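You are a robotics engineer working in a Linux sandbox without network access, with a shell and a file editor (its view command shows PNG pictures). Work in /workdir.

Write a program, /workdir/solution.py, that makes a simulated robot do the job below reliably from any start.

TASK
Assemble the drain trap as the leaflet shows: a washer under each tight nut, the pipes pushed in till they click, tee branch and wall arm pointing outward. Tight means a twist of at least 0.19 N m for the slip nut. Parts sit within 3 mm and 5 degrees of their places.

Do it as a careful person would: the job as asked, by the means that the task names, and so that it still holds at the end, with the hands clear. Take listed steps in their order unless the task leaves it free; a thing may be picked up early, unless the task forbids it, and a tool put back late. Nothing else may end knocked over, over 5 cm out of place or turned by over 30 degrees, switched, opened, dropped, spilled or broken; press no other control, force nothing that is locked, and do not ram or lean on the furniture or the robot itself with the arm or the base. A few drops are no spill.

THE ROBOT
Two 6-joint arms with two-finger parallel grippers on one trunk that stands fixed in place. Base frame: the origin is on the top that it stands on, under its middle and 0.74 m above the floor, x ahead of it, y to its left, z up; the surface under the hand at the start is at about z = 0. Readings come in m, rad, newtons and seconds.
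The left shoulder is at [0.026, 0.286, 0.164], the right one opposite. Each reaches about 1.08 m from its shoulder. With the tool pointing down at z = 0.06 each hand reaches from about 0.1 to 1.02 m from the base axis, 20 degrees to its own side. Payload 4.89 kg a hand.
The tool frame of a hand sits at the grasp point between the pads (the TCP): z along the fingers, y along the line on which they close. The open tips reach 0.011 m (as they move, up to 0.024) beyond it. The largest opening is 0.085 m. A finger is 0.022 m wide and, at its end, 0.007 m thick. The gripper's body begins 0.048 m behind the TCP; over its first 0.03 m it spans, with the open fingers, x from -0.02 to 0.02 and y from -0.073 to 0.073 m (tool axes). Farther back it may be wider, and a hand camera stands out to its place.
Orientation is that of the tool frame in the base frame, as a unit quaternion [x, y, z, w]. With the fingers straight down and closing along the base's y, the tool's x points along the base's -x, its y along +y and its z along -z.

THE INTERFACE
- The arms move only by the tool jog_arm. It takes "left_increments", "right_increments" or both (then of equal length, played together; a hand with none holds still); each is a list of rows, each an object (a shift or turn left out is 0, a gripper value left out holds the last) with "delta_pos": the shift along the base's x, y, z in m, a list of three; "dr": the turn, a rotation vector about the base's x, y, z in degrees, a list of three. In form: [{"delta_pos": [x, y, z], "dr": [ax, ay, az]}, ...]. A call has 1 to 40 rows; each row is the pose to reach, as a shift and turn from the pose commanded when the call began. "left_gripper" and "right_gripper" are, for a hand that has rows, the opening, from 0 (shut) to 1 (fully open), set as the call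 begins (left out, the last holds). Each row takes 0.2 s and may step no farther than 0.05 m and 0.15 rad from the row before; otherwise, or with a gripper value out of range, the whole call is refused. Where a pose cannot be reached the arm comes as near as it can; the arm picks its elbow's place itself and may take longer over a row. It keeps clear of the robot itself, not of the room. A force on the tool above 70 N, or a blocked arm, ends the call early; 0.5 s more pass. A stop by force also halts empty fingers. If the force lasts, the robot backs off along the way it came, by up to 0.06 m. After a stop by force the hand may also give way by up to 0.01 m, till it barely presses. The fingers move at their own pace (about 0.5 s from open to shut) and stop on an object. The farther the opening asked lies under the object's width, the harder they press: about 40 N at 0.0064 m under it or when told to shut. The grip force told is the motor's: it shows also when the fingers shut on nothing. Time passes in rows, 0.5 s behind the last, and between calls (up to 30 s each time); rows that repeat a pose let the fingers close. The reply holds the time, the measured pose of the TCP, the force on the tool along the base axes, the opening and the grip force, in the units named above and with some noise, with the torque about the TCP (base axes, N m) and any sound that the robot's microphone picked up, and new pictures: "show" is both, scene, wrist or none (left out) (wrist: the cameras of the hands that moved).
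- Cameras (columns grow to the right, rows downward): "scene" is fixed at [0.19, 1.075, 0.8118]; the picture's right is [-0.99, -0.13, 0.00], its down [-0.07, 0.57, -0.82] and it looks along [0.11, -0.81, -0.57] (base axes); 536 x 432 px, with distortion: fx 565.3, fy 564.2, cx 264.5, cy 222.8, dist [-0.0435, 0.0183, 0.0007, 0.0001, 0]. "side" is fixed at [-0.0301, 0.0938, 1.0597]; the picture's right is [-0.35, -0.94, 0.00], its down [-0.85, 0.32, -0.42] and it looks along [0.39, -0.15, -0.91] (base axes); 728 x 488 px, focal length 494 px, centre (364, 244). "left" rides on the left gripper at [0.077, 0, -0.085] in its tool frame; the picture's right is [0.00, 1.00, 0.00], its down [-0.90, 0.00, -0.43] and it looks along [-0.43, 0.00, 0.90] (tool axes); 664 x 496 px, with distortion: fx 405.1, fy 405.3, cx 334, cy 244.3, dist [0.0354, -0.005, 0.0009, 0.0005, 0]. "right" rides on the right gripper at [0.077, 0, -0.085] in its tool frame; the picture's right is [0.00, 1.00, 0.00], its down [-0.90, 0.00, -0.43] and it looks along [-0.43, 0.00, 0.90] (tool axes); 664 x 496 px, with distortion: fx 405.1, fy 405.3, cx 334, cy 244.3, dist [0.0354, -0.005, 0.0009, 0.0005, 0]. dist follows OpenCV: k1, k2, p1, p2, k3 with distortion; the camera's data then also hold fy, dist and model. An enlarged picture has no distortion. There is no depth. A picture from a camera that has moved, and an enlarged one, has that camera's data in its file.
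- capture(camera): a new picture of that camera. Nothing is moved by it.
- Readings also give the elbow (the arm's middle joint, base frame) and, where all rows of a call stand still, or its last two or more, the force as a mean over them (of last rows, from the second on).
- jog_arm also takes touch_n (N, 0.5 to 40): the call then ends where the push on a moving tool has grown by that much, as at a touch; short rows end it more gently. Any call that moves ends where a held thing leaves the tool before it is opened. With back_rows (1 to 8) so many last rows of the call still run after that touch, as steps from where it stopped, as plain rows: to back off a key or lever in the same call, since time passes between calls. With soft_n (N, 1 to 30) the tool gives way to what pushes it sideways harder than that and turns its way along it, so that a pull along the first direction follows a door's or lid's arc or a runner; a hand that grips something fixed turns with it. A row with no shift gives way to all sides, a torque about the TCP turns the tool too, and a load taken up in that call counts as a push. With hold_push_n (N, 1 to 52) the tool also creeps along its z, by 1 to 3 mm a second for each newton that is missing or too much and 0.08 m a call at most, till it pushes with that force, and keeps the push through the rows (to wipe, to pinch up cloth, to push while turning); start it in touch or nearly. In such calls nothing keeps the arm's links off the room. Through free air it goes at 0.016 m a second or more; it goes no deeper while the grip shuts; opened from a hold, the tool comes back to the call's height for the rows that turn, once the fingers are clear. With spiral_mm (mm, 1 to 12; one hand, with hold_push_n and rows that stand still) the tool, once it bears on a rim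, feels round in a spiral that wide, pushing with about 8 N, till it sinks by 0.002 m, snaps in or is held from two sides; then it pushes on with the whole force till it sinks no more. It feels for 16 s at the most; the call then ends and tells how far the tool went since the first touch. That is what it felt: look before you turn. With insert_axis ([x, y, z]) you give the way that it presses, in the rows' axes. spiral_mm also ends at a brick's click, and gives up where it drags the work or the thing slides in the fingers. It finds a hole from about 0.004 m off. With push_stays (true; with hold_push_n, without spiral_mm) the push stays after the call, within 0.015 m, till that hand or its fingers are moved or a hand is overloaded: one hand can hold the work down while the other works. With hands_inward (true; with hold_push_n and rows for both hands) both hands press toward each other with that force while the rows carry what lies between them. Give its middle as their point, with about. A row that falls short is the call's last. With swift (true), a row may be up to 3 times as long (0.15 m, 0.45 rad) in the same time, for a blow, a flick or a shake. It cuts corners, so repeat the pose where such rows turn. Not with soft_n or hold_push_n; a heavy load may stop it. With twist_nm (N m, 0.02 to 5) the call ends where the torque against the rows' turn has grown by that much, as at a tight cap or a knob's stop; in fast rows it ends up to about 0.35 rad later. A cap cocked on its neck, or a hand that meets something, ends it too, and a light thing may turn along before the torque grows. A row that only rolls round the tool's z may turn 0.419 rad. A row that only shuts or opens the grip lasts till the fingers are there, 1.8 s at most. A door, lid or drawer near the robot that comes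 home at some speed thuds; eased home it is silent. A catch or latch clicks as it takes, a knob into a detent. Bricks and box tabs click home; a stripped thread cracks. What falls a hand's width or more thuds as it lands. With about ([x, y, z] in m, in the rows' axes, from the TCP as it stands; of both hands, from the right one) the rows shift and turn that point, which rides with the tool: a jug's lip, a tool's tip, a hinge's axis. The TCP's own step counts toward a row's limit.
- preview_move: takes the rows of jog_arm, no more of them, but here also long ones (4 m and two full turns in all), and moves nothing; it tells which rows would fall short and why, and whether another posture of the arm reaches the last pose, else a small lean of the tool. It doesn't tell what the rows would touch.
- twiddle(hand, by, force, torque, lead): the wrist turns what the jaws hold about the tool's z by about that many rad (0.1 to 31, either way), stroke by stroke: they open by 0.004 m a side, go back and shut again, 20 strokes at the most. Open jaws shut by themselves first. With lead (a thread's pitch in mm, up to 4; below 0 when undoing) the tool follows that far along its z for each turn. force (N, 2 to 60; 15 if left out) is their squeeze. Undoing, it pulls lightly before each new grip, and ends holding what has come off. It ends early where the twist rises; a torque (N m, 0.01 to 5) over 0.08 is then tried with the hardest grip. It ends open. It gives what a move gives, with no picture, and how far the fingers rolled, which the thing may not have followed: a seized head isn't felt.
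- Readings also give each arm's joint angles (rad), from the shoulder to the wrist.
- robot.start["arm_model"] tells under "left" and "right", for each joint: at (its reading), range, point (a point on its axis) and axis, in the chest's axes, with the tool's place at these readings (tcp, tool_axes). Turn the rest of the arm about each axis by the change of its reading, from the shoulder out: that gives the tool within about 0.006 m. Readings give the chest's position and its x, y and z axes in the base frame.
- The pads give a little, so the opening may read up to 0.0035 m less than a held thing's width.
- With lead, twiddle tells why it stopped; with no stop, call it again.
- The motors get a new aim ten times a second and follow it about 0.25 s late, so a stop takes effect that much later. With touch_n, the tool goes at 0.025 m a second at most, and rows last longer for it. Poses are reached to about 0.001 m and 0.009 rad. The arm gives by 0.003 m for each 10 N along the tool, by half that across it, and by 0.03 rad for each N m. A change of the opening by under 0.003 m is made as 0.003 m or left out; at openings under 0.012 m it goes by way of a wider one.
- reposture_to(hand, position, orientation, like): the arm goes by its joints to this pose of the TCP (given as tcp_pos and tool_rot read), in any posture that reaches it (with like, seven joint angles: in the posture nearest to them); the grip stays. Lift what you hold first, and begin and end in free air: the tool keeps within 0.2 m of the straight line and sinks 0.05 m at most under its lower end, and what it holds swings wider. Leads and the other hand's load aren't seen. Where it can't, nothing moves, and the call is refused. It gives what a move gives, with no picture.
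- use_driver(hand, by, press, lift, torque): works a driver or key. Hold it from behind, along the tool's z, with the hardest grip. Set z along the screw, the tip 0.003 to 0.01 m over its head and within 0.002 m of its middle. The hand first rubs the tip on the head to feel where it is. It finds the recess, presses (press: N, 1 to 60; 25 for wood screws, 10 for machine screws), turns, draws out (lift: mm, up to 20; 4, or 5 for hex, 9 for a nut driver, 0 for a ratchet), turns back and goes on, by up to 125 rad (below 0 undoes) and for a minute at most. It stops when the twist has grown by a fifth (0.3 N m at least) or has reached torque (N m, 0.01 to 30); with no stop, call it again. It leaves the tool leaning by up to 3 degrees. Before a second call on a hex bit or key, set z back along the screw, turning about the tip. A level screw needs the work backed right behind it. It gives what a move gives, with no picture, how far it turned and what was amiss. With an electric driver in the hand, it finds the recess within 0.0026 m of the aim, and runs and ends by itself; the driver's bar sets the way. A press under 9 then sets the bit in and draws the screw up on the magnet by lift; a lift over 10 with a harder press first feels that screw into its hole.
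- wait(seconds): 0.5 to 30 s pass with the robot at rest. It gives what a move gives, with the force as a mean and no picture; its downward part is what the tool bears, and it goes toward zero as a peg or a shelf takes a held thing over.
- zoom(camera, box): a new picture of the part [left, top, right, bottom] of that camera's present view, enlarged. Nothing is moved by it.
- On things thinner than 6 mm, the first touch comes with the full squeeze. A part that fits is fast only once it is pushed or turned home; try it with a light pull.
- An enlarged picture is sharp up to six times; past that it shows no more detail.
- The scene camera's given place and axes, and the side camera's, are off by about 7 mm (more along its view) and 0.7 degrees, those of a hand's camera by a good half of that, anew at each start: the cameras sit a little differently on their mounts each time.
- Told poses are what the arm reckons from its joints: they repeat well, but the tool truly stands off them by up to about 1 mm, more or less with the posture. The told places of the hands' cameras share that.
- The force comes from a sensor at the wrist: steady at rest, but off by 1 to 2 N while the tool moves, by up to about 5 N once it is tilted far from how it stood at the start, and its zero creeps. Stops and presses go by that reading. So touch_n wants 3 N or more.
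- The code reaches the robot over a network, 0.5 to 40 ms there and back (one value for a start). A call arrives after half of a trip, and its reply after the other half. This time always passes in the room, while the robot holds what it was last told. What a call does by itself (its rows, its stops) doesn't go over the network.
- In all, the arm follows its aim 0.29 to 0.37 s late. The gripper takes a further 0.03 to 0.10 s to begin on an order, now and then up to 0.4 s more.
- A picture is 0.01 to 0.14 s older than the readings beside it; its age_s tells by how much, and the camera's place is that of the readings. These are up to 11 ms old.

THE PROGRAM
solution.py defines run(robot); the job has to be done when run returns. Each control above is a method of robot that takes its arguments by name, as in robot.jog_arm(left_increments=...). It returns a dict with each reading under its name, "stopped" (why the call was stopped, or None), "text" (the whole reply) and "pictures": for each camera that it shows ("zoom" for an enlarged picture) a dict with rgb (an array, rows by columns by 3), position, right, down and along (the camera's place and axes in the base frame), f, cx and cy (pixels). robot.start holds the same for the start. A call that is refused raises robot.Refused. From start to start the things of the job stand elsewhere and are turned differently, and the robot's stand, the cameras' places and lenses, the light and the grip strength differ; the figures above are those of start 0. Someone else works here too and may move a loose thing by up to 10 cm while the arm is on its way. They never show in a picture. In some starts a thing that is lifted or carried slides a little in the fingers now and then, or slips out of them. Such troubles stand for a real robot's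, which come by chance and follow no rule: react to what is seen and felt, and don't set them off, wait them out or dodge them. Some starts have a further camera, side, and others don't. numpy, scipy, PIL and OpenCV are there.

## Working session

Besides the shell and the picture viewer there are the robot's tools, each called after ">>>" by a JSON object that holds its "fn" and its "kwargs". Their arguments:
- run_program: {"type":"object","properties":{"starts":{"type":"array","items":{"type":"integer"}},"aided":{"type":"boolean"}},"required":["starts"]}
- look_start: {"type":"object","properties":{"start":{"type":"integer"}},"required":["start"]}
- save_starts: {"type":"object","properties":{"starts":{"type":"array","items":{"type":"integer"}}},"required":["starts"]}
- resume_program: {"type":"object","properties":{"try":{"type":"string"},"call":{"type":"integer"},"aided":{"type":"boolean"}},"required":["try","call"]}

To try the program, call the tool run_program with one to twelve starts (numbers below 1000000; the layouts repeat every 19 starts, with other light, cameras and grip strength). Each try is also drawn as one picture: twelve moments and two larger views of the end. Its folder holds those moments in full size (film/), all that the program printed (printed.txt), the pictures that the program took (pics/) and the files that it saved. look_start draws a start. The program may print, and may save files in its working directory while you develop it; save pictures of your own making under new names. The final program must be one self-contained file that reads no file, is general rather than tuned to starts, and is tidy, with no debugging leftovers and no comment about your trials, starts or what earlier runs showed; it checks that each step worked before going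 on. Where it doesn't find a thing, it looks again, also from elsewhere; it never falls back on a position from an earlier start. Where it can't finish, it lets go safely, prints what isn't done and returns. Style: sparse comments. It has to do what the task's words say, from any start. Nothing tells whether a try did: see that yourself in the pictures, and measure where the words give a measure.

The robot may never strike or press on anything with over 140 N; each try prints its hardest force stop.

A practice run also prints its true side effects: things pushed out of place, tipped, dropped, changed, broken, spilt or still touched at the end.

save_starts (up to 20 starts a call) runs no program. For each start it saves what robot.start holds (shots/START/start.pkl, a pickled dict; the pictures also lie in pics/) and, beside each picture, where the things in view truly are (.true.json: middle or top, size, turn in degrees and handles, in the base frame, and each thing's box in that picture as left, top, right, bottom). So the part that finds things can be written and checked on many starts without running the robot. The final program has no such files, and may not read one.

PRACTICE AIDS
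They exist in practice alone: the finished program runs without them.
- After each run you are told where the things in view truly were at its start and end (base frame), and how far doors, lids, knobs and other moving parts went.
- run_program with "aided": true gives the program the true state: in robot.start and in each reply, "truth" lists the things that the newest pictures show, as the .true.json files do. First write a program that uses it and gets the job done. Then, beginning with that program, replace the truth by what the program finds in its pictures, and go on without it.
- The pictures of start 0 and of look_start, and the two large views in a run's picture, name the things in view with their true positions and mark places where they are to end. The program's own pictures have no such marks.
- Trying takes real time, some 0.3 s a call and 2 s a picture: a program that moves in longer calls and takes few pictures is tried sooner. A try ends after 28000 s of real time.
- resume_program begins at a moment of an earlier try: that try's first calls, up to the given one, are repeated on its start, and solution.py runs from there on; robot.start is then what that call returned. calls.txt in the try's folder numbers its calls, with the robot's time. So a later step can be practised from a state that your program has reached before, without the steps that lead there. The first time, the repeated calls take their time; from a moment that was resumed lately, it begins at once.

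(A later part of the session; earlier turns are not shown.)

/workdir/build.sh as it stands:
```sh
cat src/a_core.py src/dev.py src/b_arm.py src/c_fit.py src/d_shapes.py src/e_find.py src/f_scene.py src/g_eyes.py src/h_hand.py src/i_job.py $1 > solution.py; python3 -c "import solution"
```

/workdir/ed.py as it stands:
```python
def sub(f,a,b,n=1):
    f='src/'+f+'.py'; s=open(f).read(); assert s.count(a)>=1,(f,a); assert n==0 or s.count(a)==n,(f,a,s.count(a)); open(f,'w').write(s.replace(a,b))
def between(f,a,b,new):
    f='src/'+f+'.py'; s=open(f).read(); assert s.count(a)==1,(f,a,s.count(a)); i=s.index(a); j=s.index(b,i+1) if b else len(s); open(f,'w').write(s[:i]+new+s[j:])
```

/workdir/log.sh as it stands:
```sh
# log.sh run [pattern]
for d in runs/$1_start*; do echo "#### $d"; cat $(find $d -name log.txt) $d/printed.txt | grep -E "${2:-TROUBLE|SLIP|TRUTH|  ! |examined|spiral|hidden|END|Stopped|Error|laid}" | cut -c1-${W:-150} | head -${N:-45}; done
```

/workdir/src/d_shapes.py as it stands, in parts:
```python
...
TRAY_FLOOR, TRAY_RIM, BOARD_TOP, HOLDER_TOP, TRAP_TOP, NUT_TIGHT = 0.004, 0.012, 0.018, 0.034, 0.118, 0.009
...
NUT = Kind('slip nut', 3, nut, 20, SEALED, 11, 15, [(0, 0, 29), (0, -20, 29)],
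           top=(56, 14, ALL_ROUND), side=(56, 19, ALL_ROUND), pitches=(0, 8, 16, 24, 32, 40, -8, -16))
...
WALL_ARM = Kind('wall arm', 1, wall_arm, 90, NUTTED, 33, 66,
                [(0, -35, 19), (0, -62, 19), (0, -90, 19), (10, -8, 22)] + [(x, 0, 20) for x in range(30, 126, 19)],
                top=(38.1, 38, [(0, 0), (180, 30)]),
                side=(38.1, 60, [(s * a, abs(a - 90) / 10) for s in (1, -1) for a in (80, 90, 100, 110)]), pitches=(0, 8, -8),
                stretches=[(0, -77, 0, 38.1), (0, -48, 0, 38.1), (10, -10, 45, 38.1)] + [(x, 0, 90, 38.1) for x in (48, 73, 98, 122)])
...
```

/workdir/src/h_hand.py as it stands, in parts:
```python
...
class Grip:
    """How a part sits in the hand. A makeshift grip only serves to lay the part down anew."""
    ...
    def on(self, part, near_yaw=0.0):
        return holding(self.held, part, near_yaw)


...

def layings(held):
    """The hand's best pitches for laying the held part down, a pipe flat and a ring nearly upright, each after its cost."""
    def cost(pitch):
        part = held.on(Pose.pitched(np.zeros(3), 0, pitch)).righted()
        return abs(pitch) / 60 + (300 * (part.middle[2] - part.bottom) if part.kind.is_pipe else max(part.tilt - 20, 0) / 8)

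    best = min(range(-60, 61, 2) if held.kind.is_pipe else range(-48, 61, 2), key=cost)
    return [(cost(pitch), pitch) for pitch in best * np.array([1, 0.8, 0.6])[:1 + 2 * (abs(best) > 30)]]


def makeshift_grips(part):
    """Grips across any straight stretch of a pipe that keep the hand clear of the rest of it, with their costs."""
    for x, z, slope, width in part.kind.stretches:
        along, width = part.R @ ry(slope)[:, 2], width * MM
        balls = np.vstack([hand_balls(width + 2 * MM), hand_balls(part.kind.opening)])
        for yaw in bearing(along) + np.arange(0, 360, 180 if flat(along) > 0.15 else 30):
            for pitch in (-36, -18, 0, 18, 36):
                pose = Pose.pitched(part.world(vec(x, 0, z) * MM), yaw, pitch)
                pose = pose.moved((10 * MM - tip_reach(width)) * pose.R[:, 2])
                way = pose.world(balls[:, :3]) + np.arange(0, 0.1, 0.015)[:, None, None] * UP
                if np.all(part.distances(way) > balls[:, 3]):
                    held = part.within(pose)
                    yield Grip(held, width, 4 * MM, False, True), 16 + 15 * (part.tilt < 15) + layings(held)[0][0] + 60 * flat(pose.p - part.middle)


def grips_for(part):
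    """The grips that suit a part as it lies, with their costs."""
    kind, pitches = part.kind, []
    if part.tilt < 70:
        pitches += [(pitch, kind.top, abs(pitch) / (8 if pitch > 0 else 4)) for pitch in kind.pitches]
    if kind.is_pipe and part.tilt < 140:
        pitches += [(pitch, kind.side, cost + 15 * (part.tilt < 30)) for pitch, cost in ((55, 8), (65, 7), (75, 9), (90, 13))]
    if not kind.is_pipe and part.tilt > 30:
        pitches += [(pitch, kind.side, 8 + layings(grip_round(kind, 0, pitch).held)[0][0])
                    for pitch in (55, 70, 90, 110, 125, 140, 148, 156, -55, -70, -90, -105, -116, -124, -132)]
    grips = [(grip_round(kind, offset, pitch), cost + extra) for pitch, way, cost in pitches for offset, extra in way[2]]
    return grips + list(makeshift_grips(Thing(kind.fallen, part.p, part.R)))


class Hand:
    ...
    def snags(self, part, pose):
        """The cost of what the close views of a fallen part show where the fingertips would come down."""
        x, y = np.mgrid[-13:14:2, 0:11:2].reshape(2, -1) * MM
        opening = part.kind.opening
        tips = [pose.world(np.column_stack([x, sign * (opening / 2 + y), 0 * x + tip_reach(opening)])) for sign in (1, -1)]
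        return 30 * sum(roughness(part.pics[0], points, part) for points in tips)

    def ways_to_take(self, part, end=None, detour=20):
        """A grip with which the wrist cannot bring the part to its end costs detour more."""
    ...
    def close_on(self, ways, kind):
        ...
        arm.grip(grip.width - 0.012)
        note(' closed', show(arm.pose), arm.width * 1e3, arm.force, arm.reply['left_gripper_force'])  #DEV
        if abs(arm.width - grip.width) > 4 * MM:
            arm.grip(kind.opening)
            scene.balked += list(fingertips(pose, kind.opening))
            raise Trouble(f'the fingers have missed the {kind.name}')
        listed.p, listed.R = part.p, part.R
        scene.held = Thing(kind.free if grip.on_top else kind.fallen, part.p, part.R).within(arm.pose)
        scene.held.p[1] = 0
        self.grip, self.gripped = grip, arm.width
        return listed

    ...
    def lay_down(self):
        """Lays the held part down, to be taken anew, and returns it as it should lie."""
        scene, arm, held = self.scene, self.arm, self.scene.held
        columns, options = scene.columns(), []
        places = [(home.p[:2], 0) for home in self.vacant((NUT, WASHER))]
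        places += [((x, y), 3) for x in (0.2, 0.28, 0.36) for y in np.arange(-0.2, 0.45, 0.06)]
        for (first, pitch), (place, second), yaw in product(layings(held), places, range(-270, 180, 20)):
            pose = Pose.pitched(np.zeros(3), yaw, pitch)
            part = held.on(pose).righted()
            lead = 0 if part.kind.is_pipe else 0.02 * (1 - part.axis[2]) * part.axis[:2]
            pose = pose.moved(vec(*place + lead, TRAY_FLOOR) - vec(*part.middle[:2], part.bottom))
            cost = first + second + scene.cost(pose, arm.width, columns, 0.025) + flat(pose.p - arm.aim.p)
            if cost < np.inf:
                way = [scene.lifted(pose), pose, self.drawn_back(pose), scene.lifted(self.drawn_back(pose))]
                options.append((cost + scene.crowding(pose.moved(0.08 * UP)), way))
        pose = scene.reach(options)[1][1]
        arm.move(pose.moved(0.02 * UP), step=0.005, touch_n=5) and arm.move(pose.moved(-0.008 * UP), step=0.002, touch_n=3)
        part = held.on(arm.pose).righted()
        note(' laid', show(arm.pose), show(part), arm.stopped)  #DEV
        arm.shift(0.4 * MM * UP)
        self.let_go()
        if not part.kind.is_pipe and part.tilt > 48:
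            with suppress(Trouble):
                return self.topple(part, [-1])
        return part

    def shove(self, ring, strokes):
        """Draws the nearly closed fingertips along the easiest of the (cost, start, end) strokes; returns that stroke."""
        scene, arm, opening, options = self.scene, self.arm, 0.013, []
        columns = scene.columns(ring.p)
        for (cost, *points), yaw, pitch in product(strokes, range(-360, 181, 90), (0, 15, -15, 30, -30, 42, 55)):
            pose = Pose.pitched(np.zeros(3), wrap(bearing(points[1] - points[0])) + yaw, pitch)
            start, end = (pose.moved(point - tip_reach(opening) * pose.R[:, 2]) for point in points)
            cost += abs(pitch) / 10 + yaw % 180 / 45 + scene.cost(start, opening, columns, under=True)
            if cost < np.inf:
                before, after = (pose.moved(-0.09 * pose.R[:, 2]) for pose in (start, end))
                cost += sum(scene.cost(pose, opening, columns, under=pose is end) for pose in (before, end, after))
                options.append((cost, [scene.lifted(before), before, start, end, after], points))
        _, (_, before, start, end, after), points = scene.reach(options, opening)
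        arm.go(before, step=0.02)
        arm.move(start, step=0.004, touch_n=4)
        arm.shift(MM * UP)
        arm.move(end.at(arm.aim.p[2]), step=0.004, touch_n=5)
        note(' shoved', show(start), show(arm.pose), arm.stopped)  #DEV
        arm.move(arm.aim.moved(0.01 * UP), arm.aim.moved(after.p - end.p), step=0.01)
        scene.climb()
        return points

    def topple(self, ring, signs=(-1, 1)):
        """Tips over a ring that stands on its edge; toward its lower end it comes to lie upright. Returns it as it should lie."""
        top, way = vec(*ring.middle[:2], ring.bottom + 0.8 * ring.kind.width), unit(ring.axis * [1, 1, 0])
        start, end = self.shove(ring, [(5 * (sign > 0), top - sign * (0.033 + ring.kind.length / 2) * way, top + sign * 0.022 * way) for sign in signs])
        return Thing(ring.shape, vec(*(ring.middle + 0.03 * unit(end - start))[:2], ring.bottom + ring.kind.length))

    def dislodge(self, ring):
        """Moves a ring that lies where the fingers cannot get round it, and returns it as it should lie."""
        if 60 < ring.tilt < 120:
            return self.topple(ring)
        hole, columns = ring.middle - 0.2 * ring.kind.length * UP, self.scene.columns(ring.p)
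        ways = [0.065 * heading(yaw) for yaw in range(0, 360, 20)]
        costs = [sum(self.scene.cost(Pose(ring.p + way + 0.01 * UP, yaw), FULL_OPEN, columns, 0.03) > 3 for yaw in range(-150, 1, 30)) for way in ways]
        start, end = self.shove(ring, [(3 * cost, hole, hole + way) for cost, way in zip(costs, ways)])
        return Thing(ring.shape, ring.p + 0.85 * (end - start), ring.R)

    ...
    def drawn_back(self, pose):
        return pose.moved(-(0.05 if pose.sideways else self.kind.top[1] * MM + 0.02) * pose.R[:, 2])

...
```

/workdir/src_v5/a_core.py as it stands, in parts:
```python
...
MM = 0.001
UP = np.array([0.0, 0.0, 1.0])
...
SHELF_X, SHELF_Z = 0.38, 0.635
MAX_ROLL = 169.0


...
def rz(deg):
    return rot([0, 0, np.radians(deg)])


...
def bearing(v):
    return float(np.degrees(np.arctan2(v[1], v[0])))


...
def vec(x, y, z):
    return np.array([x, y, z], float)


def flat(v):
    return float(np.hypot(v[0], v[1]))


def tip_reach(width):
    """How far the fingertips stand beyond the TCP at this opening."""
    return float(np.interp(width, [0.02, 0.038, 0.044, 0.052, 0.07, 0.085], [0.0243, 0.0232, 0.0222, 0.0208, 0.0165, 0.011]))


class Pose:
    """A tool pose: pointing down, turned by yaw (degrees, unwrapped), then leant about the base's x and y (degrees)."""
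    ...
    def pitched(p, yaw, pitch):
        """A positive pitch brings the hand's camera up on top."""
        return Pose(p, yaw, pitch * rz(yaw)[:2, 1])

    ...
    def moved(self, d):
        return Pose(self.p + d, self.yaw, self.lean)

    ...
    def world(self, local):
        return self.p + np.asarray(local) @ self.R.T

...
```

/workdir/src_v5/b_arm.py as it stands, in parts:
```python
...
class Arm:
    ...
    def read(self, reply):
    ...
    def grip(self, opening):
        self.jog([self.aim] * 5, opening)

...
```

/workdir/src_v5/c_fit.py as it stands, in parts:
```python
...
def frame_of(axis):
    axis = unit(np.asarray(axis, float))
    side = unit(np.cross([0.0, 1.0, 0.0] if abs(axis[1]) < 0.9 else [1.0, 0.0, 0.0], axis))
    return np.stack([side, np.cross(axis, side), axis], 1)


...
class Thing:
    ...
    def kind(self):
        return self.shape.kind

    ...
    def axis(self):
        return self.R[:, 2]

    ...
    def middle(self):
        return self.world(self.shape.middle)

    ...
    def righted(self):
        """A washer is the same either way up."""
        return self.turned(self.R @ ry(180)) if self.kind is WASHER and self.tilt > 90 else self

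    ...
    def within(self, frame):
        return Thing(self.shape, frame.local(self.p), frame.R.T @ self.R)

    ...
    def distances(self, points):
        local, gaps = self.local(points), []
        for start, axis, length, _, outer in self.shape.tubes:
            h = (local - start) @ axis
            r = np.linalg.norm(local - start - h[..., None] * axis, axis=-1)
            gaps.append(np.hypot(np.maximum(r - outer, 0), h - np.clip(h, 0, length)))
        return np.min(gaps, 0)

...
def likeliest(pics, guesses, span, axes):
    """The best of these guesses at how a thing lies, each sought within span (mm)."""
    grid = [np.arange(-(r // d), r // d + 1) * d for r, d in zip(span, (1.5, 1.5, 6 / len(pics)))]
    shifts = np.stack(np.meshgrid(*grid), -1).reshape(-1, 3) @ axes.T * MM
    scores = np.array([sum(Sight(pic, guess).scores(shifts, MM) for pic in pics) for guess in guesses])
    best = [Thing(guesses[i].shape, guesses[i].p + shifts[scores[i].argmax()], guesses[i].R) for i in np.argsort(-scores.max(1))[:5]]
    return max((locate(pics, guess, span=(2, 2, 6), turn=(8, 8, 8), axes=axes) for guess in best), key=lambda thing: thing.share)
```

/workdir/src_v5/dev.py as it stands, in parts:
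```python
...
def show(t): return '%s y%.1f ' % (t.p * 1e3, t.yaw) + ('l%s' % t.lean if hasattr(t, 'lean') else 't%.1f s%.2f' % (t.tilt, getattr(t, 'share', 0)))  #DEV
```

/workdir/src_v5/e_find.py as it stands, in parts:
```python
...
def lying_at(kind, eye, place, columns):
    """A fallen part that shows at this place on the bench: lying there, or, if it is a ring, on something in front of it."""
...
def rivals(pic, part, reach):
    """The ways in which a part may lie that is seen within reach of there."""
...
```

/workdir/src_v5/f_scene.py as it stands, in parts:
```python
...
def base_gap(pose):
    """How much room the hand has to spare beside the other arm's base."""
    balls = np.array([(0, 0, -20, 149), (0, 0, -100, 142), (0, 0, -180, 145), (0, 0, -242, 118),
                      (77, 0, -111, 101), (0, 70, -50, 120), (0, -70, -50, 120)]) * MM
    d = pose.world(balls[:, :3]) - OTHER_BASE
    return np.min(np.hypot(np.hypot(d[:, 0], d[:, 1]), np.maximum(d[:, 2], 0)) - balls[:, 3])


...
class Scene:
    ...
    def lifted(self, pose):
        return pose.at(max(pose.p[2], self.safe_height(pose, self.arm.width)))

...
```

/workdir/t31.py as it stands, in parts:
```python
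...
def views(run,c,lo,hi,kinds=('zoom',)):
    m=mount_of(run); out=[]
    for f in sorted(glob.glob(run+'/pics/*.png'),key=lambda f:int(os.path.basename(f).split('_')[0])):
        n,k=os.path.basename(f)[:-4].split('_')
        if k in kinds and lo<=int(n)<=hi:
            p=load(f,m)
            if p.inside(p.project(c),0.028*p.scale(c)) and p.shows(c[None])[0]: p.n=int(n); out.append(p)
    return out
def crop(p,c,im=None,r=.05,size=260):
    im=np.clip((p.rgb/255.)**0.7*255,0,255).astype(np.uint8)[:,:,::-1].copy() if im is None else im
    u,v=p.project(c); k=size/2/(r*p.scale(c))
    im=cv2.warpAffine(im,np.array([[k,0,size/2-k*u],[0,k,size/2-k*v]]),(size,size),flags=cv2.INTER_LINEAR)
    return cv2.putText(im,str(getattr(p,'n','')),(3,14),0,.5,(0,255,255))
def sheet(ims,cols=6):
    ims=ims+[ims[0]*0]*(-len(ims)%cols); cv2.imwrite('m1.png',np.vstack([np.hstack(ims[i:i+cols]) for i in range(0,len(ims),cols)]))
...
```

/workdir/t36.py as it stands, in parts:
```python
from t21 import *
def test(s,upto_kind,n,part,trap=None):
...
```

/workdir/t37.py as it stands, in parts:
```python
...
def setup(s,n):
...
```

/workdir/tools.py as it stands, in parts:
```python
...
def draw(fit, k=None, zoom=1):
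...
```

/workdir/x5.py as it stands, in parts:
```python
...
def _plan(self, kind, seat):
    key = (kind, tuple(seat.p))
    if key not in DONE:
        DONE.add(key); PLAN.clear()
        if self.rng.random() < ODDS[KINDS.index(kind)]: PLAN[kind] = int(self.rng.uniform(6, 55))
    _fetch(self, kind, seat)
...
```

```bash
cd /workdir && cat > e6.py <<'EOF'
from ed import *
between('h_hand','def layings(held):','def makeshift_grips','''def layings(held):
    """The hand's best pitches for laying the held part down, each after its cost: a pipe flat, and a ring either
    so that it settles upright or squarely on its edge."""
    def cost(pitch):
        part = held.on(Pose.pitched(np.zeros(3), 0, pitch)).righted()
        if part.kind.is_pipe:
            return abs(pitch) / 60 + 300 * (part.middle[2] - part.bottom)
        return abs(pitch) / 60 + (max(part.tilt - 20, 0) / 8 if part.tilt < ON_EDGE else 8 + (part.tilt - 90) ** 2 / 10)

    best = min(range(-60, 61, 2) if held.kind.is_pipe else range(-48, 67, 2), key=cost)
    return [(cost(pitch), pitch) for pitch in best * np.array([1, 0.8, 0.6])[:1 + 2 * (abs(best) > 30)]]


''')
sub('a_core','MAX_ROLL = 169.0','MAX_ROLL = 169.0\nON_EDGE = 56.0')
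sub('h_hand','''            lead = 0 if part.kind.is_pipe else 0.02 * (1 - part.axis[2]) * part.axis[:2]
            pose = pose.moved(vec(*place + lead, TRAY_FLOOR) - vec(*part.middle[:2], part.bottom))
            cost = first + second + scene.cost(pose, arm.width, columns, 0.025) + flat(pose.p - arm.aim.p)
            if cost < np.inf:
                way = [scene.lifted(pose), pose, self.drawn_back(pose), scene.lifted(self.drawn_back(pose))]
''','''            on_edge = not part.kind.is_pipe and part.tilt >= ON_EDGE
            pose = pose.moved(vec(*place + 0.02 * on_edge * part.axis[:2], TRAY_FLOOR) - vec(*part.middle[:2], part.bottom))
            cost = first + second + scene.cost(pose, arm.width, columns, 0.025) + flat(pose.p - arm.aim.p)
            if cost < np.inf:
                way = [scene.lifted(pose), pose, self.drawn_back(pose), scene.lifted(self.drawn_back(pose))]
                if on_edge:
                    way += [Pose(vec(*place + d * part.axis[:2], 0.075), yaw) for d in (0.063, 0)]
                    cost += sum(scene.cost(stroke, 0, columns) for stroke in way[-2:])
''')
sub('h_hand','part.tilt > 48:','part.tilt >= ON_EDGE:')
sub('h_hand','''    def shove(self, ring, strokes):
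        """Draws the nearly closed fingertips along the easiest of the (cost, start, end) strokes; returns that stroke."""
        scene, arm, opening, options = self.scene, self.arm, 0.013, []
        columns = scene.columns(ring.p)
''','''    def shove(self, ring, strokes, axis):
        """Draws the closed fingertips, held about along the axis, through the easiest of the (cost, start, end) strokes."""
        scene, arm, options = self.scene, self.arm, []
        columns = scene.columns(ring.p)
''')
s=open('src/h_hand.py').read(); i=s.index('    def shove('); j=s.index('    def topple(')
b=s[i:j].replace('tip_reach(opening)','tip_reach(0)').replace(', opening, columns',', 0, columns').replace('options, opening)','options, 0.0)').replace('abs(pitch) / 10 + yaw % 180 / 45','12 * np.linalg.norm(np.cross(axis, pose.R[:, 2])) + yaw % 180 / 45')
open('src/h_hand.py','w').write(s[:i]+b+s[j:])
sub('h_hand','''        start, end = self.shove(ring, [(5 * (sign > 0), top - sign * (0.033 + ring.kind.length / 2) * way, top + sign * 0.022 * way) for sign in signs])
''','''        run_up = 0.033 + ring.kind.length / 2
        start, end = self.shove(ring, [(5 * (sign > 0), top - sign * run_up * way, top + sign * 0.022 * way) for sign in signs], UP)
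''')
sub('h_hand','in zip(costs, ways)])','in zip(costs, ways)], ring.axis)')
sub('h_hand','if 60 < ring.tilt < 120:','if ON_EDGE < ring.tilt < 180 - ON_EDGE:')
EOF
python3 e6.py && sed -n '/    def shove/,/    def bring/p' src/h_hand.py && sed -i 's/^SEED, ODDS = .*/SEED, ODDS = 5, (0.3, 0.5, 1, 1, 1)/; s/rng.uniform(6, 55)/rng.uniform(6, 42)/' x5.py && bash build.sh x5.py
```

```text
    def shove(self, ring, strokes, axis):
        """Draws the closed fingertips, held about along the axis, through the easiest of the (cost, start, end) strokes."""
        scene, arm, options = self.scene, self.arm, []
        columns = scene.columns(ring.p)
        for (cost, *points), yaw, pitch in product(strokes, range(-360, 181, 90), (0, 15, -15, 30, -30, 42, 55)):
            pose = Pose.pitched(np.zeros(3), wrap(bearing(points[1] - points[0])) + yaw, pitch)
            start, end = (pose.moved(point - tip_reach(0) * pose.R[:, 2]) for point in points)
            cost += 12 * np.linalg.norm(np.cross(axis, pose.R[:, 2])) + yaw % 180 / 45 + scene.cost(start, 0, columns, under=True)
            if cost < np.inf:
                before, after = (pose.moved(-0.09 * pose.R[:, 2]) for pose in (start, end))
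                cost += sum(scene.cost(pose, 0, columns, under=pose is end) for pose in (before, end, after))
                options.append((cost, [scene.lifted(before), before, start, end, after], points))
        _, (_, before, start, end, after), points = scene.reach(options, 0.0)
        arm.go(before, step=0.02)
        arm.move(start, step=0.004, touch_n=4)
        arm.shift(MM * UP)
        arm.move(end.at(arm.aim.p[2]), step=0.004, touch_n=5)
        note(' shoved', show(start), show(arm.pose), arm.stopped)  #DEV
        arm.move(arm.aim.moved(0.01 * UP), arm.aim.moved(after.p - end.p), step=0.01)
        scene.climb()
        return points

    def topple(self, ring, signs=(-1, 1)):
        """Tips over a ring that stands on its edge; toward its lower end it comes to lie upright. Returns it as it should lie."""
        top, way = vec(*ring.middle[:2], ring.bottom + 0.8 * ring.kind.width), unit(ring.axis * [1, 1, 0])
        run_up = 0.033 + ring.kind.length / 2
        start, end = self.shove(ring, [(5 * (sign > 0), top - sign * run_up * way, top + sign * 0.022 * way) for sign in signs], UP)
        return Thing(ring.shape, vec(*(ring.middle + 0.03 * unit(end - start))[:2], ring.bottom + ring.kind.length))

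    def dislodge(self, ring):
        """Moves a ring that lies where the fingers cannot get round it, and returns it as it should lie."""
        if ON_EDGE < ring.tilt < 180 - ON_EDGE:
            return self.topple(ring)
        hole, columns = ring.middle - 0.2 * ring.kind.length * UP, self.scene.columns(ring.p)
        ways = [0.065 * heading(yaw) for yaw in range(0, 360, 20)]
        costs = [sum(self.scene.cost(Pose(ring.p + way + 0.01 * UP, yaw), FULL_OPEN, columns, 0.03) > 3 for yaw in range(-150, 1, 30)) for way in ways]
        start, end = self.shove(ring, [(3 * cost, hole, hole + way) for cost, way in zip(costs, ways)], ring.axis)
        return Thing(ring.shape, ring.p + 0.85 * (end - start), ring.R)

    def bring(self, end, yaws, aside):
```

>>> {"fn": "run_program", "kwargs": {"starts": [2,6,9,11], "aided": true}}

```text
start 2: the program ran to its end; ended at 1088 s after 605 calls; force stops 0; side effects: none; picture: runs/032_start2/film.png
truly, at the start (base frame, m): clamped trap bend middle [0.252, -0.009, 0.059], turned 80.0 degrees; slip washer middle [0.231, 0.332, 0.009], turned -80.0 degrees; slip washer middle [0.243, 0.261, 0.009], turned -80.0 degrees; slip washer middle [0.255, 0.19, 0.009], turned -80.0 degrees; slip nut middle [0.242, -0.247, 0.014], turned -88.0 degrees; slip nut middle [0.244, -0.325, 0.014], turned -88.0 degrees; baffle tee middle [0.329, 0.31, 0.059], turned -80.0 degrees; wall arm middle [0.338, -0.31, 0.059], turned -88.0 degrees; slip nut middle [0.247, -0.404, 0.014], turned -88.0 degrees; tailpiece middle [0.346, 0.207, 0.047], turned -80.0 degrees; drain trap leaflet middle [0.512, -0.265, 0.133], turned -90.0 degrees; blue work t-shirt middle [0.527, 0.098, 0.04], its own corners (two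 of the hem, then the upper outer ends) [[0.41, 0.108, 0.002], [0.538, 0.117, 0.002], [0.426, -0.006, 0.002], [0.454, 0.169, 0.001]], the middle of its top edge [0.661, 0.074, 0.005], 13% lying open; slip nut tray middle [0.288, -0.324, 0.038], turned -88.0 degrees; slip washer tray middle [0.29, 0.269, 0.015], turned -80.0 degrees; grinding chamber leaflet middle [0.629, -0.115, 0.813], turned -90.0 degrees
truly, at the end (base frame, m): clamped trap bend middle [0.251, -0.009, 0.059], turned 80.0 degrees; slip washer middle [0.242, -0.054, 0.206], turned -118.0 degrees; slip washer middle [0.258, 0.036, 0.12], turned -119.0 degrees; slip washer middle [0.243, -0.054, 0.12], turned -100.0 degrees; slip nut middle [0.242, -0.054, 0.117], turned -81.0 degrees; slip nut middle [0.259, 0.036, 0.117], turned -108.0 degrees; baffle tee middle [0.24, -0.068, 0.149], turned 80.0 degrees; wall arm middle [0.269, 0.093, 0.149], turned 80.0 degrees; slip nut middle [0.242, -0.054, 0.203], turned -82.0 degrees; tailpiece middle [0.242, -0.054, 0.223], turned -32.0 degrees; slip washer tray middle [0.29, 0.269, 0.015], turned -80.0 degrees; blue work t-shirt middle [0.527, 0.098, 0.041], its own corners (two of the hem, then the upper outer ends) [[0.409, 0.108, 0.002], [0.538, 0.117, 0.002], [0.426, -0.006, 0.002], [0.454, 0.169, 0.001]], the middle of its top edge [0.661, 0.075, 0.005], 13% lying open; grinding chamber leaflet middle [0.629, -0.115, 0.813], turned -90.0 degrees

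start 6: the program ran to its end; ended at 646 s after 620 calls; force stops 0; side effects: none; picture: runs/032_start6/film.png
truly, at the start (base frame, m): clamped trap bend middle [0.212, -0.051, 0.059], turned 94.0 degrees; slip washer middle [0.25, 0.291, 0.009], turned -90.0 degrees; slip washer middle [0.25, 0.219, 0.009], turned -90.0 degrees; slip washer middle [0.251, 0.147, 0.009], turned -90.0 degrees; slip nut middle [0.234, -0.249, 0.014], turned -92.0 degrees; slip nut middle [0.232, -0.328, 0.014], turned -92.0 degrees; baffle tee middle [0.343, 0.253, 0.059], turned -90.0 degrees; wall arm middle [0.326, -0.319, 0.059], turned -92.0 degrees; slip nut middle [0.23, -0.407, 0.014], turned -92.0 degrees; tailpiece middle [0.344, 0.15, 0.047], turned -90.0 degrees; drain trap leaflet middle [0.516, -0.32, 0.133], turned -96.0 degrees; blue work t-shirt middle [0.527, 0.049, 0.04], its own corners (two of the hem, then the upper outer ends) [[0.41, 0.059, 0.002], [0.538, 0.067, 0.002], [0.427, -0.055, 0.002], [0.454, 0.119, 0.001]], the middle of its top edge [0.661, 0.025, 0.005], 13% lying open; slip nut tray middle [0.276, -0.329, 0.038], turned -92.0 degrees; folded work t-shirt middle [0.529, -0.721, 0.037], turned -89.0 degrees; folded work t-shirt middle [0.546, -0.716, 0.017], turned -91.0 degrees; shirt board middle [0.535, -0.717, 0.004], turned -90.0 degrees
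truly, at the end (base frame, m): clamped trap bend middle [0.211, -0.05, 0.059], turned 94.0 degrees; slip washer middle [0.25, 0.291, 0.009], turned -90.0 degrees; slip washer middle [0.208, -0.004, 0.12], turned -110.0 degrees; slip washer middle [0.215, -0.096, 0.12], turned -89.0 degrees; slip nut middle [0.214, -0.096, 0.117], turned -84.0 degrees; slip nut middle [0.208, -0.004, 0.117], turned -103.0 degrees; baffle tee middle [0.215, -0.109, 0.149], turned 94.0 degrees; wall arm middle [0.231, -0.422, 0.027], turned -44.0 degrees; slip nut middle [0.23, -0.407, 0.014], turned -91.0 degrees; tailpiece middle [0.344, 0.15, 0.047], turned -90.0 degrees; slip washer tray middle [0.298, 0.219, 0.015], turned -90.0 degrees; blue work t-shirt middle [0.527, 0.049, 0.04], its own corners (two of the hem, then the upper outer ends) [[0.41, 0.059, 0.002], [0.538, 0.067, 0.002], [0.427, -0.055, 0.002], [0.454, 0.119, 0.001]], the middle of its top edge [0.661, 0.025, 0.005], 13% lying open; grinding chamber leaflet middle [0.629, -0.165, 0.813], turned -90.0 degrees
Stopped because the place is out of reach. Not done: wall arm, washer on the tee, nut on the tee, tailpiece.

start 9: the program ran to its end; ended at 1084 s after 624 calls; force stops 0; side effects: none; picture: runs/032_start9/film.png
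truly, at the start (base frame, m): clamped trap bend middle [0.273, 0.008, 0.059], turned 167.0 degrees; slip washer middle [0.228, 0.34, 0.009], turned -90.0 degrees; slip washer middle [0.228, 0.268, 0.009], turned -90.0 degrees; slip washer middle [0.228, 0.196, 0.009], turned -90.0 degrees; slip nut middle [0.241, -0.251, 0.014], turned -82.0 degrees; slip nut middle [0.252, -0.329, 0.014], turned -82.0 degrees; baffle tee middle [0.321, 0.301, 0.059], turned -90.0 degrees; wall arm middle [0.343, -0.304, 0.059], turned -82.0 degrees; slip nut middle [0.263, -0.408, 0.014], turned -82.0 degrees; tailpiece middle [0.321, 0.198, 0.047], turned -90.0 degrees; drain trap leaflet middle [0.53, -0.289, 0.133], turned -88.0 degrees; blue work t-shirt middle [0.527, 0.098, 0.04], its own corners (two of the hem, then the upper outer ends) [[0.41, 0.108, 0.002], [0.538, 0.117, 0.002], [0.426, -0.006, 0.002], [0.454, 0.169, 0.001]], the middle of its top edge [0.661, 0.074, 0.005], 13% lying open; slip washer tray middle [0.276, 0.268, 0.015], turned -90.0 degrees; folded work t-shirt middle [0.529, -0.671, 0.037], turned -89.0 degrees; folded work t-shirt middle [0.546, -0.666, 0.017], turned -91.0 degrees; shirt board middle [0.535, -0.667, 0.004], turned -90.0 degrees
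truly, at the end (base frame, m): clamped trap bend middle [0.273, 0.009, 0.059], turned 166.0 degrees; slip washer middle [0.317, -0.002, 0.206], turned -20.0 degrees; slip washer middle [0.228, 0.02, 0.12], turned -111.0 degrees; slip washer middle [0.317, -0.002, 0.12], turned -109.0 degrees; slip nut middle [0.317, -0.002, 0.117], turned -70.0 degrees; slip nut middle [0.228, 0.02, 0.117], turned -97.0 degrees; baffle tee middle [0.33, -0.006, 0.149], turned 166.0 degrees; wall arm middle [0.172, 0.034, 0.149], turned 166.0 degrees; slip nut middle [0.317, -0.002, 0.203], turned -91.0 degrees; tailpiece middle [0.317, -0.002, 0.223], turned -67.0 degrees; slip washer tray middle [0.276, 0.268, 0.015], turned -90.0 degrees; blue work t-shirt middle [0.527, 0.098, 0.04], its own corners (two of the hem, then the upper outer ends) [[0.41, 0.108, 0.002], [0.538, 0.117, 0.002], [0.426, -0.006, 0.002], [0.454, 0.169, 0.001]], the middle of its top edge [0.661, 0.074, 0.005], 13% lying open; grinding chamber leaflet middle [0.629, -0.115, 0.813], turned -90.0 degrees

start 11: the program ran to its end; ended at 1338 s after 698 calls; force stops 0; side effects: none; picture: runs/032_start11/film.png
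truly, at the start (base frame, m): clamped trap bend middle [0.186, -0.024, 0.059], turned 69.0 degrees; slip washer middle [0.252, 0.341, 0.009], turned -88.0 degrees; slip washer middle [0.255, 0.269, 0.009], turned -88.0 degrees; slip washer middle [0.257, 0.197, 0.009], turned -88.0 degrees; slip nut middle [0.259, -0.233, 0.014], turned -98.0 degrees; slip nut middle [0.248, -0.311, 0.014], turned -98.0 degrees; baffle tee middle [0.347, 0.306, 0.059], turned -88.0 degrees; wall arm middle [0.343, -0.312, 0.059], turned -98.0 degrees; slip nut middle [0.237, -0.39, 0.014], turned -98.0 degrees; tailpiece middle [0.35, 0.203, 0.047], turned -88.0 degrees; drain trap leaflet middle [0.531, -0.291, 0.133], turned -92.0 degrees; blue work t-shirt middle [0.527, 0.098, 0.04], its own corners (two of the hem, then the upper outer ends) [[0.41, 0.108, 0.002], [0.538, 0.117, 0.002], [0.426, -0.006, 0.002], [0.454, 0.169, 0.001]], the middle of its top edge [0.661, 0.074, 0.005], 13% lying open; slip washer tray middle [0.303, 0.271, 0.015], turned -88.0 degrees; slip nut tray middle [0.292, -0.317, 0.038], turned -98.0 degrees
truly, at the end (base frame, m): clamped trap bend middle [0.188, -0.021, 0.059], turned 66.0 degrees; slip washer middle [0.17, -0.063, 0.206], turned -111.0 degrees; slip washer middle [0.207, 0.021, 0.12], turned -110.0 degrees; slip washer middle [0.169, -0.063, 0.12], turned -114.0 degrees; slip nut middle [0.169, -0.063, 0.117], turned -109.0 degrees; slip nut middle [0.207, 0.021, 0.117], turned -74.0 degrees; baffle tee middle [0.164, -0.075, 0.149], turned 66.0 degrees; wall arm middle [0.23, 0.074, 0.149], turned 66.0 degrees; slip nut middle [0.169, -0.063, 0.203], turned -114.0 degrees; tailpiece middle [0.169, -0.063, 0.223], turned -80.0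 degrees; slip washer tray middle [0.303, 0.271, 0.015], turned -88.0 degrees; blue work t-shirt middle [0.527, 0.098, 0.04], its own corners (two of the hem, then the upper outer ends) [[0.41, 0.108, 0.002], [0.538, 0.117, 0.002], [0.426, -0.006, 0.002], [0.454, 0.169, 0.001]], the middle of its top edge [0.661, 0.074, 0.005], 13% lying open; grinding chamber leaflet middle [0.629, -0.115, 0.813], turned -90.0 degrees
```

```bash
cd /workdir && N=40 W=130 bash log.sh 032 "TROUBLE|SLIP|TRUTH|examined|spiral|hidden|END|Stopped|Error|laid|shoved" | uniq -f 2
```

```text
#### runs/032_start11
TROUBLE t144 the slip nut is not to be found
  examined slip nut [ 294.9 -236.5   24.4] y0.0 t1.2 s0.65
TRUTH slip nut 3/3 real 16 []
SLIP slip nut [ 263.4 -197.3  168.9] y-60.3 l[0.8 0.2]
TROUBLE t188 the arm was stopped on its way
  examined slip nut [ 296. -236.   25.] y0.0 t1.9 s0.61
TRUTH slip nut 3/3 real 27 []
SLIP slip nut [233.8 -58.8 174.5] y-60.0 l[-0.3  0. ]
TROUBLE t391 the arm was stopped on its way
  examined slip nut [ 266.5 -159.1   20.6] y0.0 t1.5 s0.67
TRUTH slip nut 3/3 real 29 []
SLIP tee [268.8  83.8 257.1] y-35.6 l[ 0.1 -0. ]
TROUBLE t568 the arm was stopped on its way
  examined tee [184.1  65.2  51.6] y123.0 t72.4 s0.62
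TRUTH tee 1/1 real 53 []
 laid [245.4 164.2  78.6] y-90.0 l[16.3 -0. ] [245.4 248.4  89. ] y5.9 t74.0 s0.00 stopped in row 23 (left hand): the force on the
TROUBLE t666 the tee is not to be found
  examined tee [245.1 231.   30.5] y-4.2 t90.2 s0.52
TRUTH tee 1/1 real 86 []
 laid [223.1 175.2  43. ] y-130.1 l[-9.   7.6] [283.4 246.9  39.3] y-39.7 t83.7 s0.00 stopped in row 12 (left hand): the force on 
TROUBLE t805 the tee is not to be found
  examined tee [284.  249.4  30.7] y-38.9 t88.7 s0.60
TRUTH tee 1/1 real 19 []
  spiral z of: [2.793, -3.316] | chest position: [-0.0001, -0.0001, 0.1639] | chest axes: [[1.0, 0.0, 0.0], [0.0, 1.0, 0.0], [0.0,
SLIP wall arm [283.7 -76.3 221.2] y-8.4 l[-0.2  0. ]
TROUBLE t959 the arm was stopped on its way
  examined wall arm [ 309.8 -116.    19.8] y-21.5 t89.8 s0.89
TRUTH wall arm 1/1 real 24 []
SLIP tailpiece [350.5 202.2 130. ] y-60.3 l[0.  0.3]
TROUBLE t1251 the arm was stopped on its way
  examined tailpiece [168.7 -59.9 245.1] y67.9 t8.0 s0.29
  examined tailpiece [351.3 202.6  89.5] y0.0 t0.6 s0.97
TRUTH tailpiece 1/1 real 23 [((351, 203, 47), 18)]
END 0 t1338 real 874
#### runs/032_start2
SLIP slip nut [ 243.2 -325.   164.7] y-45.2 l[-0.  -0.1]
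TROUBLE t285 the arm was stopped on its way
  examined slip nut [257.9  35.8 114.7] y51.4 t14.4 s0.35
  examined slip nut [ 242.2 -325.5   25.4] y0.0 t0.8 s0.69
TRUTH slip nut 3/3 real 35 []
SLIP tee [298.2  45.2 259. ] y1.7 l[-0.1  0.5]
TROUBLE t466 the arm was stopped on its way
  examined tee [416.5 143.3  28.7] y108.9 t85.5 s0.64
TRUTH tee 1/1 real 24 []
 laid [266.6 158.4  41.3] y-89.9 l[16.1  0. ] [266.5 245.5  32. ] y-179.3 t87.8 s0.00 stopped in row 12 (left hand): the force on 
TROUBLE t545 the tee is not to be found
  examined tee [255.1 245.9  31.6] y-177.7 t88.9 s0.58
TRUTH tee 1/1 real 23 []
SLIP wall arm [ 334.3 -251.2  214.4] y-87.8 l[-0.2 -0.3]
TROUBLE t665 the arm was stopped on its way
  examined wall arm [ 413.4 -363.    35.8] y-111.0 t82.3 s0.89
TRUTH wall arm 1/1 real 23 []
 laid [ 252.6 -178.5   49. ] y49.7 l[ 11.9 -10.3] [ 176.4 -268.2   45.8] y49.9 t82.4 s0.00 stopped in row 8 (left hand): the force
TROUBLE t750 the wall arm is not to be found
  examined wall arm [ 173.2 -266.2   33.9] y50.0 t83.5 s0.90
TRUTH wall arm 1/1 real 14 []
SLIP tailpiece [242.2 -54.5 308. ] y-50.4 l[-0.3 -0.1]
TROUBLE t1024 the arm was stopped on its way
  examined tailpiece [241.  -54.  268.1] y80.6 t0.7 s0.96
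TRUTH tailpiece 1/1 real 8 [((242, -54, 224), 20)]
END 0 t1088 real 691
#### runs/032_start6
SLIP slip nut [ 233.7 -193.5  174.7] y-55.0 l[0.1 0.2]
TROUBLE t287 the arm was stopped on its way
  examined slip nut [ 232.8 -273.5   25.7] y0.0 t1.0 s0.62
TRUTH slip nut 3/3 real 23 []
SLIP tee [343.3 239.8 249.5] y-135.2 l[-0.2  0.2]
TROUBLE t447 the arm was stopped on its way
  examined tee [343.8 238.9 114.8] y86.0 t0.2 s0.79
TRUTH tee 1/1 real 23 []
SLIP wall arm [ 328.7 -260.   215. ] y-91.8 l[ 0. -0.]
TROUBLE t556 the arm was stopped on its way
  examined wall arm [ 166.  -407.1   31.7] y-44.5 t84.9 s0.82
TRUTH wall arm 1/1 real 36 []
TROUBLE t604 the place is out of reach
END 4 t646 real 461
Stopped because the place is out of reach. Not done: wall arm, washer on the tee, nut on the tee, tailpiece.
#### runs/032_start9
SLIP tee [309.4 214.2 253.3] y-68.4 l[ 0.3 -0. ]
TROUBLE t396 the arm was stopped on its way
  examined tee [203.8 197.   31.6] y129.7 t85.8 s0.66
TRUTH tee 1/1 real 24 []
SLIP wall arm [ 335.2 -246.4  198.8] y-81.7 l[-0.1  0.1]
TROUBLE t525 the arm was stopped on its way
  examined wall arm [ 432.  -347.8   36.7] y-107.2 t81.5 s0.93
TRUTH wall arm 1/1 real 30 []
 laid [ 253.8 -183.3   50. ] y49.8 l[ 12.1 -10.2] [ 178.  -273.    50.4] y49.6 t81.7 s0.00 stopped in row 6 (left hand): the force
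TROUBLE t612 the wall arm is not to be found
  examined wall arm [ 178.2 -267.9   31.9] y49.5 t84.2 s0.93
TRUTH wall arm 1/1 real 15 []
  spiral tool's z of: [4.363, -1.571] | chest position: [0.0001, 0.0, 0.164] | chest axes: [[1.0, 0.0, 0.0], [0.0, 1.0, 0.0], [0.0
SLIP washer [317.7  -0.7 244. ] y-55.0 l[13.8  9.8]
TROUBLE t749 the arm was stopped on its way
  examined washer [ 157.  -157.9    9.2] y0.0 t0.4 s0.70
TRUTH washer 3/3 real 14 []
SLIP slip nut [ 263.9 -408.3  165.2] y-60.3 l[0.  0.3]
TROUBLE t829 the arm was stopped on its way
  examined slip nut [ 262.6 -408.    24.9] y0.0 t1.0 s0.75
TRUTH slip nut 3/3 real 28 []
SLIP tailpiece [346.8 -53.3 326.8] y-60.4 l[-0.2 -0.1]
TROUBLE t998 the arm was stopped on its way
  examined tailpiece [325.1   3.9 246.9] y166.9 t7.2 s0.26
  examined tailpiece [346.3 -53.3 105. ] y-8.0 t0.1 s0.80
TRUTH tailpiece 1/1 real 25 [((346, -53, 63), 18)]
END 0 t1084 real 667
```

```bash
cd /workdir && grep -A8 "TRUTH wall arm" runs/032_start6/log.txt | cut -c1-260; grep -c "  no " runs/032_start6/log.txt; cat > t38.py <<'EOF'
from t37 import *
import re
run='runs/032_start6'
from t31 import views,crop,sheet,mount_of
import t31
c=vec(.22,-.41,.03); vs=views(run,c,330,700); print([p.n for p in vs])
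g=t31.lying_at(t31.WALL_ARM,vs[-2].p,c,np.zeros((1,5)))[0]
f=t31.likeliest(vs[-2:],t31.rivals(vs[-2],g,.04),(3,3,21),frame_of(vs[-2].p-c)); print(f.p,f.share)
sheet([crop(p,c,im,.12,420) for p,im in zip(vs[-2:],t31.draw(f.fit))],2)
j=setup(6,5); sc=j.scene; sc.loose=[p for p in sc.loose if p.kind is not S.WALL_ARM and p.kind is not S.NUT]+[S.Thing(S.NUT.free,[.23,-.407,.024])]
part=S.Thing(S.WALL_ARM.fallen,f.p,f.R); sc.loose.append(part)
ways=sorted(j.hand.ways_to_take(part),key=lambda w:w[0]); print(len(ways))
for w in ways[:12]: print(round(w[0]),S.show(w[1][1]),w[3].makeshift,round(S.base_gap(w[1][1])*1e3))
EOF
python3 t38.py | tail -16
```

```text
TRUTH wall arm 1/1 real 36 []
 board [211.6 -50.4 118.4] y93.9 t0.0 s0.96
  no [ 250.2 -489.7   42.9] y-44.5 l[-12.6 -12.8] cost 28.5 left hand would fall short: row 16, 17, 18 (row 16: the arm would meet the robot's body; short by 0.014 m and 0.035 rad; no clear posture reaches the 
  no [ 250.2 -489.7   42.9] y-224.5 l[-12.6 -12.8] cost 31.9 left hand would fall short: row 16, 17, 18 (row 16: the arm would meet the robot's body; short by 0.014 m and 0.052 rad; no clear posture reaches the 
  no [ 233.1 -472.9   43.2] y-224.5 l[-12.6 -12.8] cost 48.8 left hand would fall short: row 16, 17 (row 16: the arm would meet the robot's body; short by 0.007 m and 0.0 rad; no clear posture reaches the last p
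  no [ 233.1 -472.9   43.2] y-44.5 l[-12.6 -12.8] cost 55.1 left hand would fall short: row 16, 17 (row 16: the arm would meet the robot's body; short by 0.006 m and 0.0 rad; no clear posture reaches the last p
  no [ 195.2 -371.2   39.9] y49.0 l[ -5.7 -20.7] cost 438.2 left hand would fall short: row 15, 16, 17 (row 15: the arm would meet the other arm; short by 0.008 m and 0.052 rad; no clear posture reaches the las
  no [ 193.2 -373.6   39.6] y50.7 l[  2.2 -27.2] cost 554.5 left hand would fall short: row 15, 16, 17 (row 15: the arm would meet the other arm; short by 0.04 m and 0.227 rad; no clear posture reaches the last
  no [ 191.6 -375.7   38.7] y52.5 l[ 10.3 -33.3] cost 1099.2 left hand would fall short: row 14, 15, 16, 17 (row 14: the arm would meet the other arm; short by 0.026 m and 0.14 rad; no clear posture reaches the 
77
33 [(13, '[366.6 -90.9  33.7] y-12.7 l[14.7 -3.2]'), (14, '[381.7 -94.2  33.3] y-10.1 l[18.5 16.7]'), (15, '[382.3 -91.2  33.7] y-12.7 l[ 4.4 19.6]')]
[358, 359, 363, 366]
[ 0.2 -0.4  0. ] 0.8269662921348314
7
27 [ 250.2 -489.7   42.9] y-44.5 l[-12.6 -12.8] True 13
28 [ 233.1 -472.9   43.2] y-224.5 l[-12.6 -12.8] True 5
29 [ 250.2 -489.7   42.9] y-224.5 l[-12.6 -12.8] True 23
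32 [ 233.1 -472.9   43.2] y-44.5 l[-12.6 -12.8] True -2
392 [ 195.3 -371.2   39.8] y49.0 l[ -5.7 -20.7] False -53
508 [ 193.2 -373.6   39.6] y50.7 l[  2.2 -27.1] False -62
1053 [ 191.6 -375.8   38.7] y52.5 l[ 10.3 -33.3] False -92
```

View /workdir/m1.png

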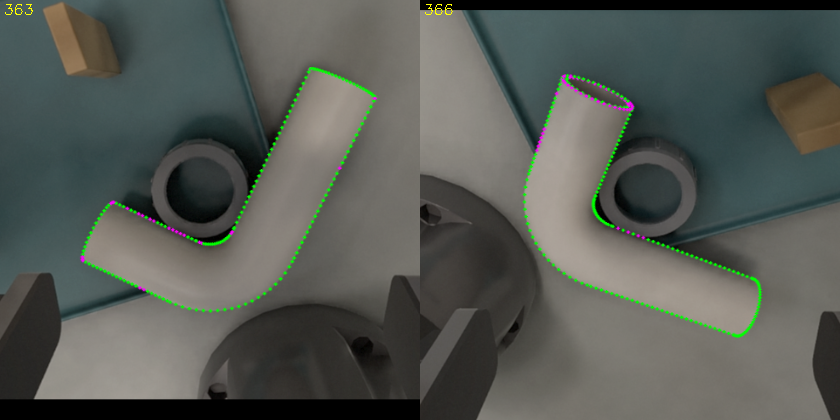

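```bash
cd /workdir && cat > e7.py <<'EOF'
from ed import *
between('h_hand','        for yaw in bearing(along)','def grips_for','''        yaws = bearing(along) + np.arange(0, 360, 180 if flat(along) > 0.15 else 30)
        for yaw, pitch, roll in product(yaws, (-36, -18, 0, 18, 36), (0, -16, 16) if flat(along) > 0.7 else [0]):
            pose = Pose(part.world(vec(x, 0, z) * MM), yaw, rz(yaw)[:2, :2] @ (roll, pitch))
            pose = pose.moved(((6 if roll else 10) * MM - tip_reach(width)) * pose.R[:, 2])
            way = pose.world(balls[:, :3]) + np.arange(0, 0.1, 0.015)[:, None, None] * UP
            if np.all(part.distances(way) > balls[:, 3]):
                held = part.within(pose)
                cost = 16 + 15 * (part.tilt < 15) + abs(roll) / 4 + layings(held)[0][0] + 60 * flat(pose.p - part.middle)
                yield Grip(held, width, 4 * MM, False, True), cost


''')
sub('h_hand','scene.held.p[1] = 0','scene.held.p[1] = grip.held.p[1]')
EOF
python3 e7.py && bash build.sh && time python3 t38.py | tail -13
```

```text
15
27 [ 250.2 -489.7   42.9] y-44.5 l[-12.6 -12.8] True 13
28 [ 233.1 -472.9   43.2] y-224.5 l[-12.6 -12.8] True 5
29 [ 250.2 -489.7   42.9] y-224.5 l[-12.6 -12.8] True 23
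32 [ 233.1 -472.9   43.2] y-44.5 l[-12.6 -12.8] True -2
34 [ 239.3 -472.4   47.1] y-44.5 l[-11.4  11.2] True 40
35 [ 239.3 -472.4   47.1] y-224.5 l[-11.4  11.2] True 40
36 [ 216.4 -349.    41.4] y-134.4 l[-11.2 -11.4] True 21
37 [ 256.4 -489.2   46.9] y-44.5 l[-11.4  11.2] True 62
39 [ 256.4 -489.2   46.9] y-224.5 l[-11.4  11.2] True 62
49 [ 196.1 -369.7   44. ] y-134.4 l[-11.2 -11.4] True -6
69 [ 216.4 -349.    41.4] y45.6 l[-11.2 -11.4] True -12
242 [ 196.1 -369.7   44. ] y45.6 l[-11.2 -11.4] True -38
real	0m4.876s
user	0m5.050s
sys	0m0.068s
```

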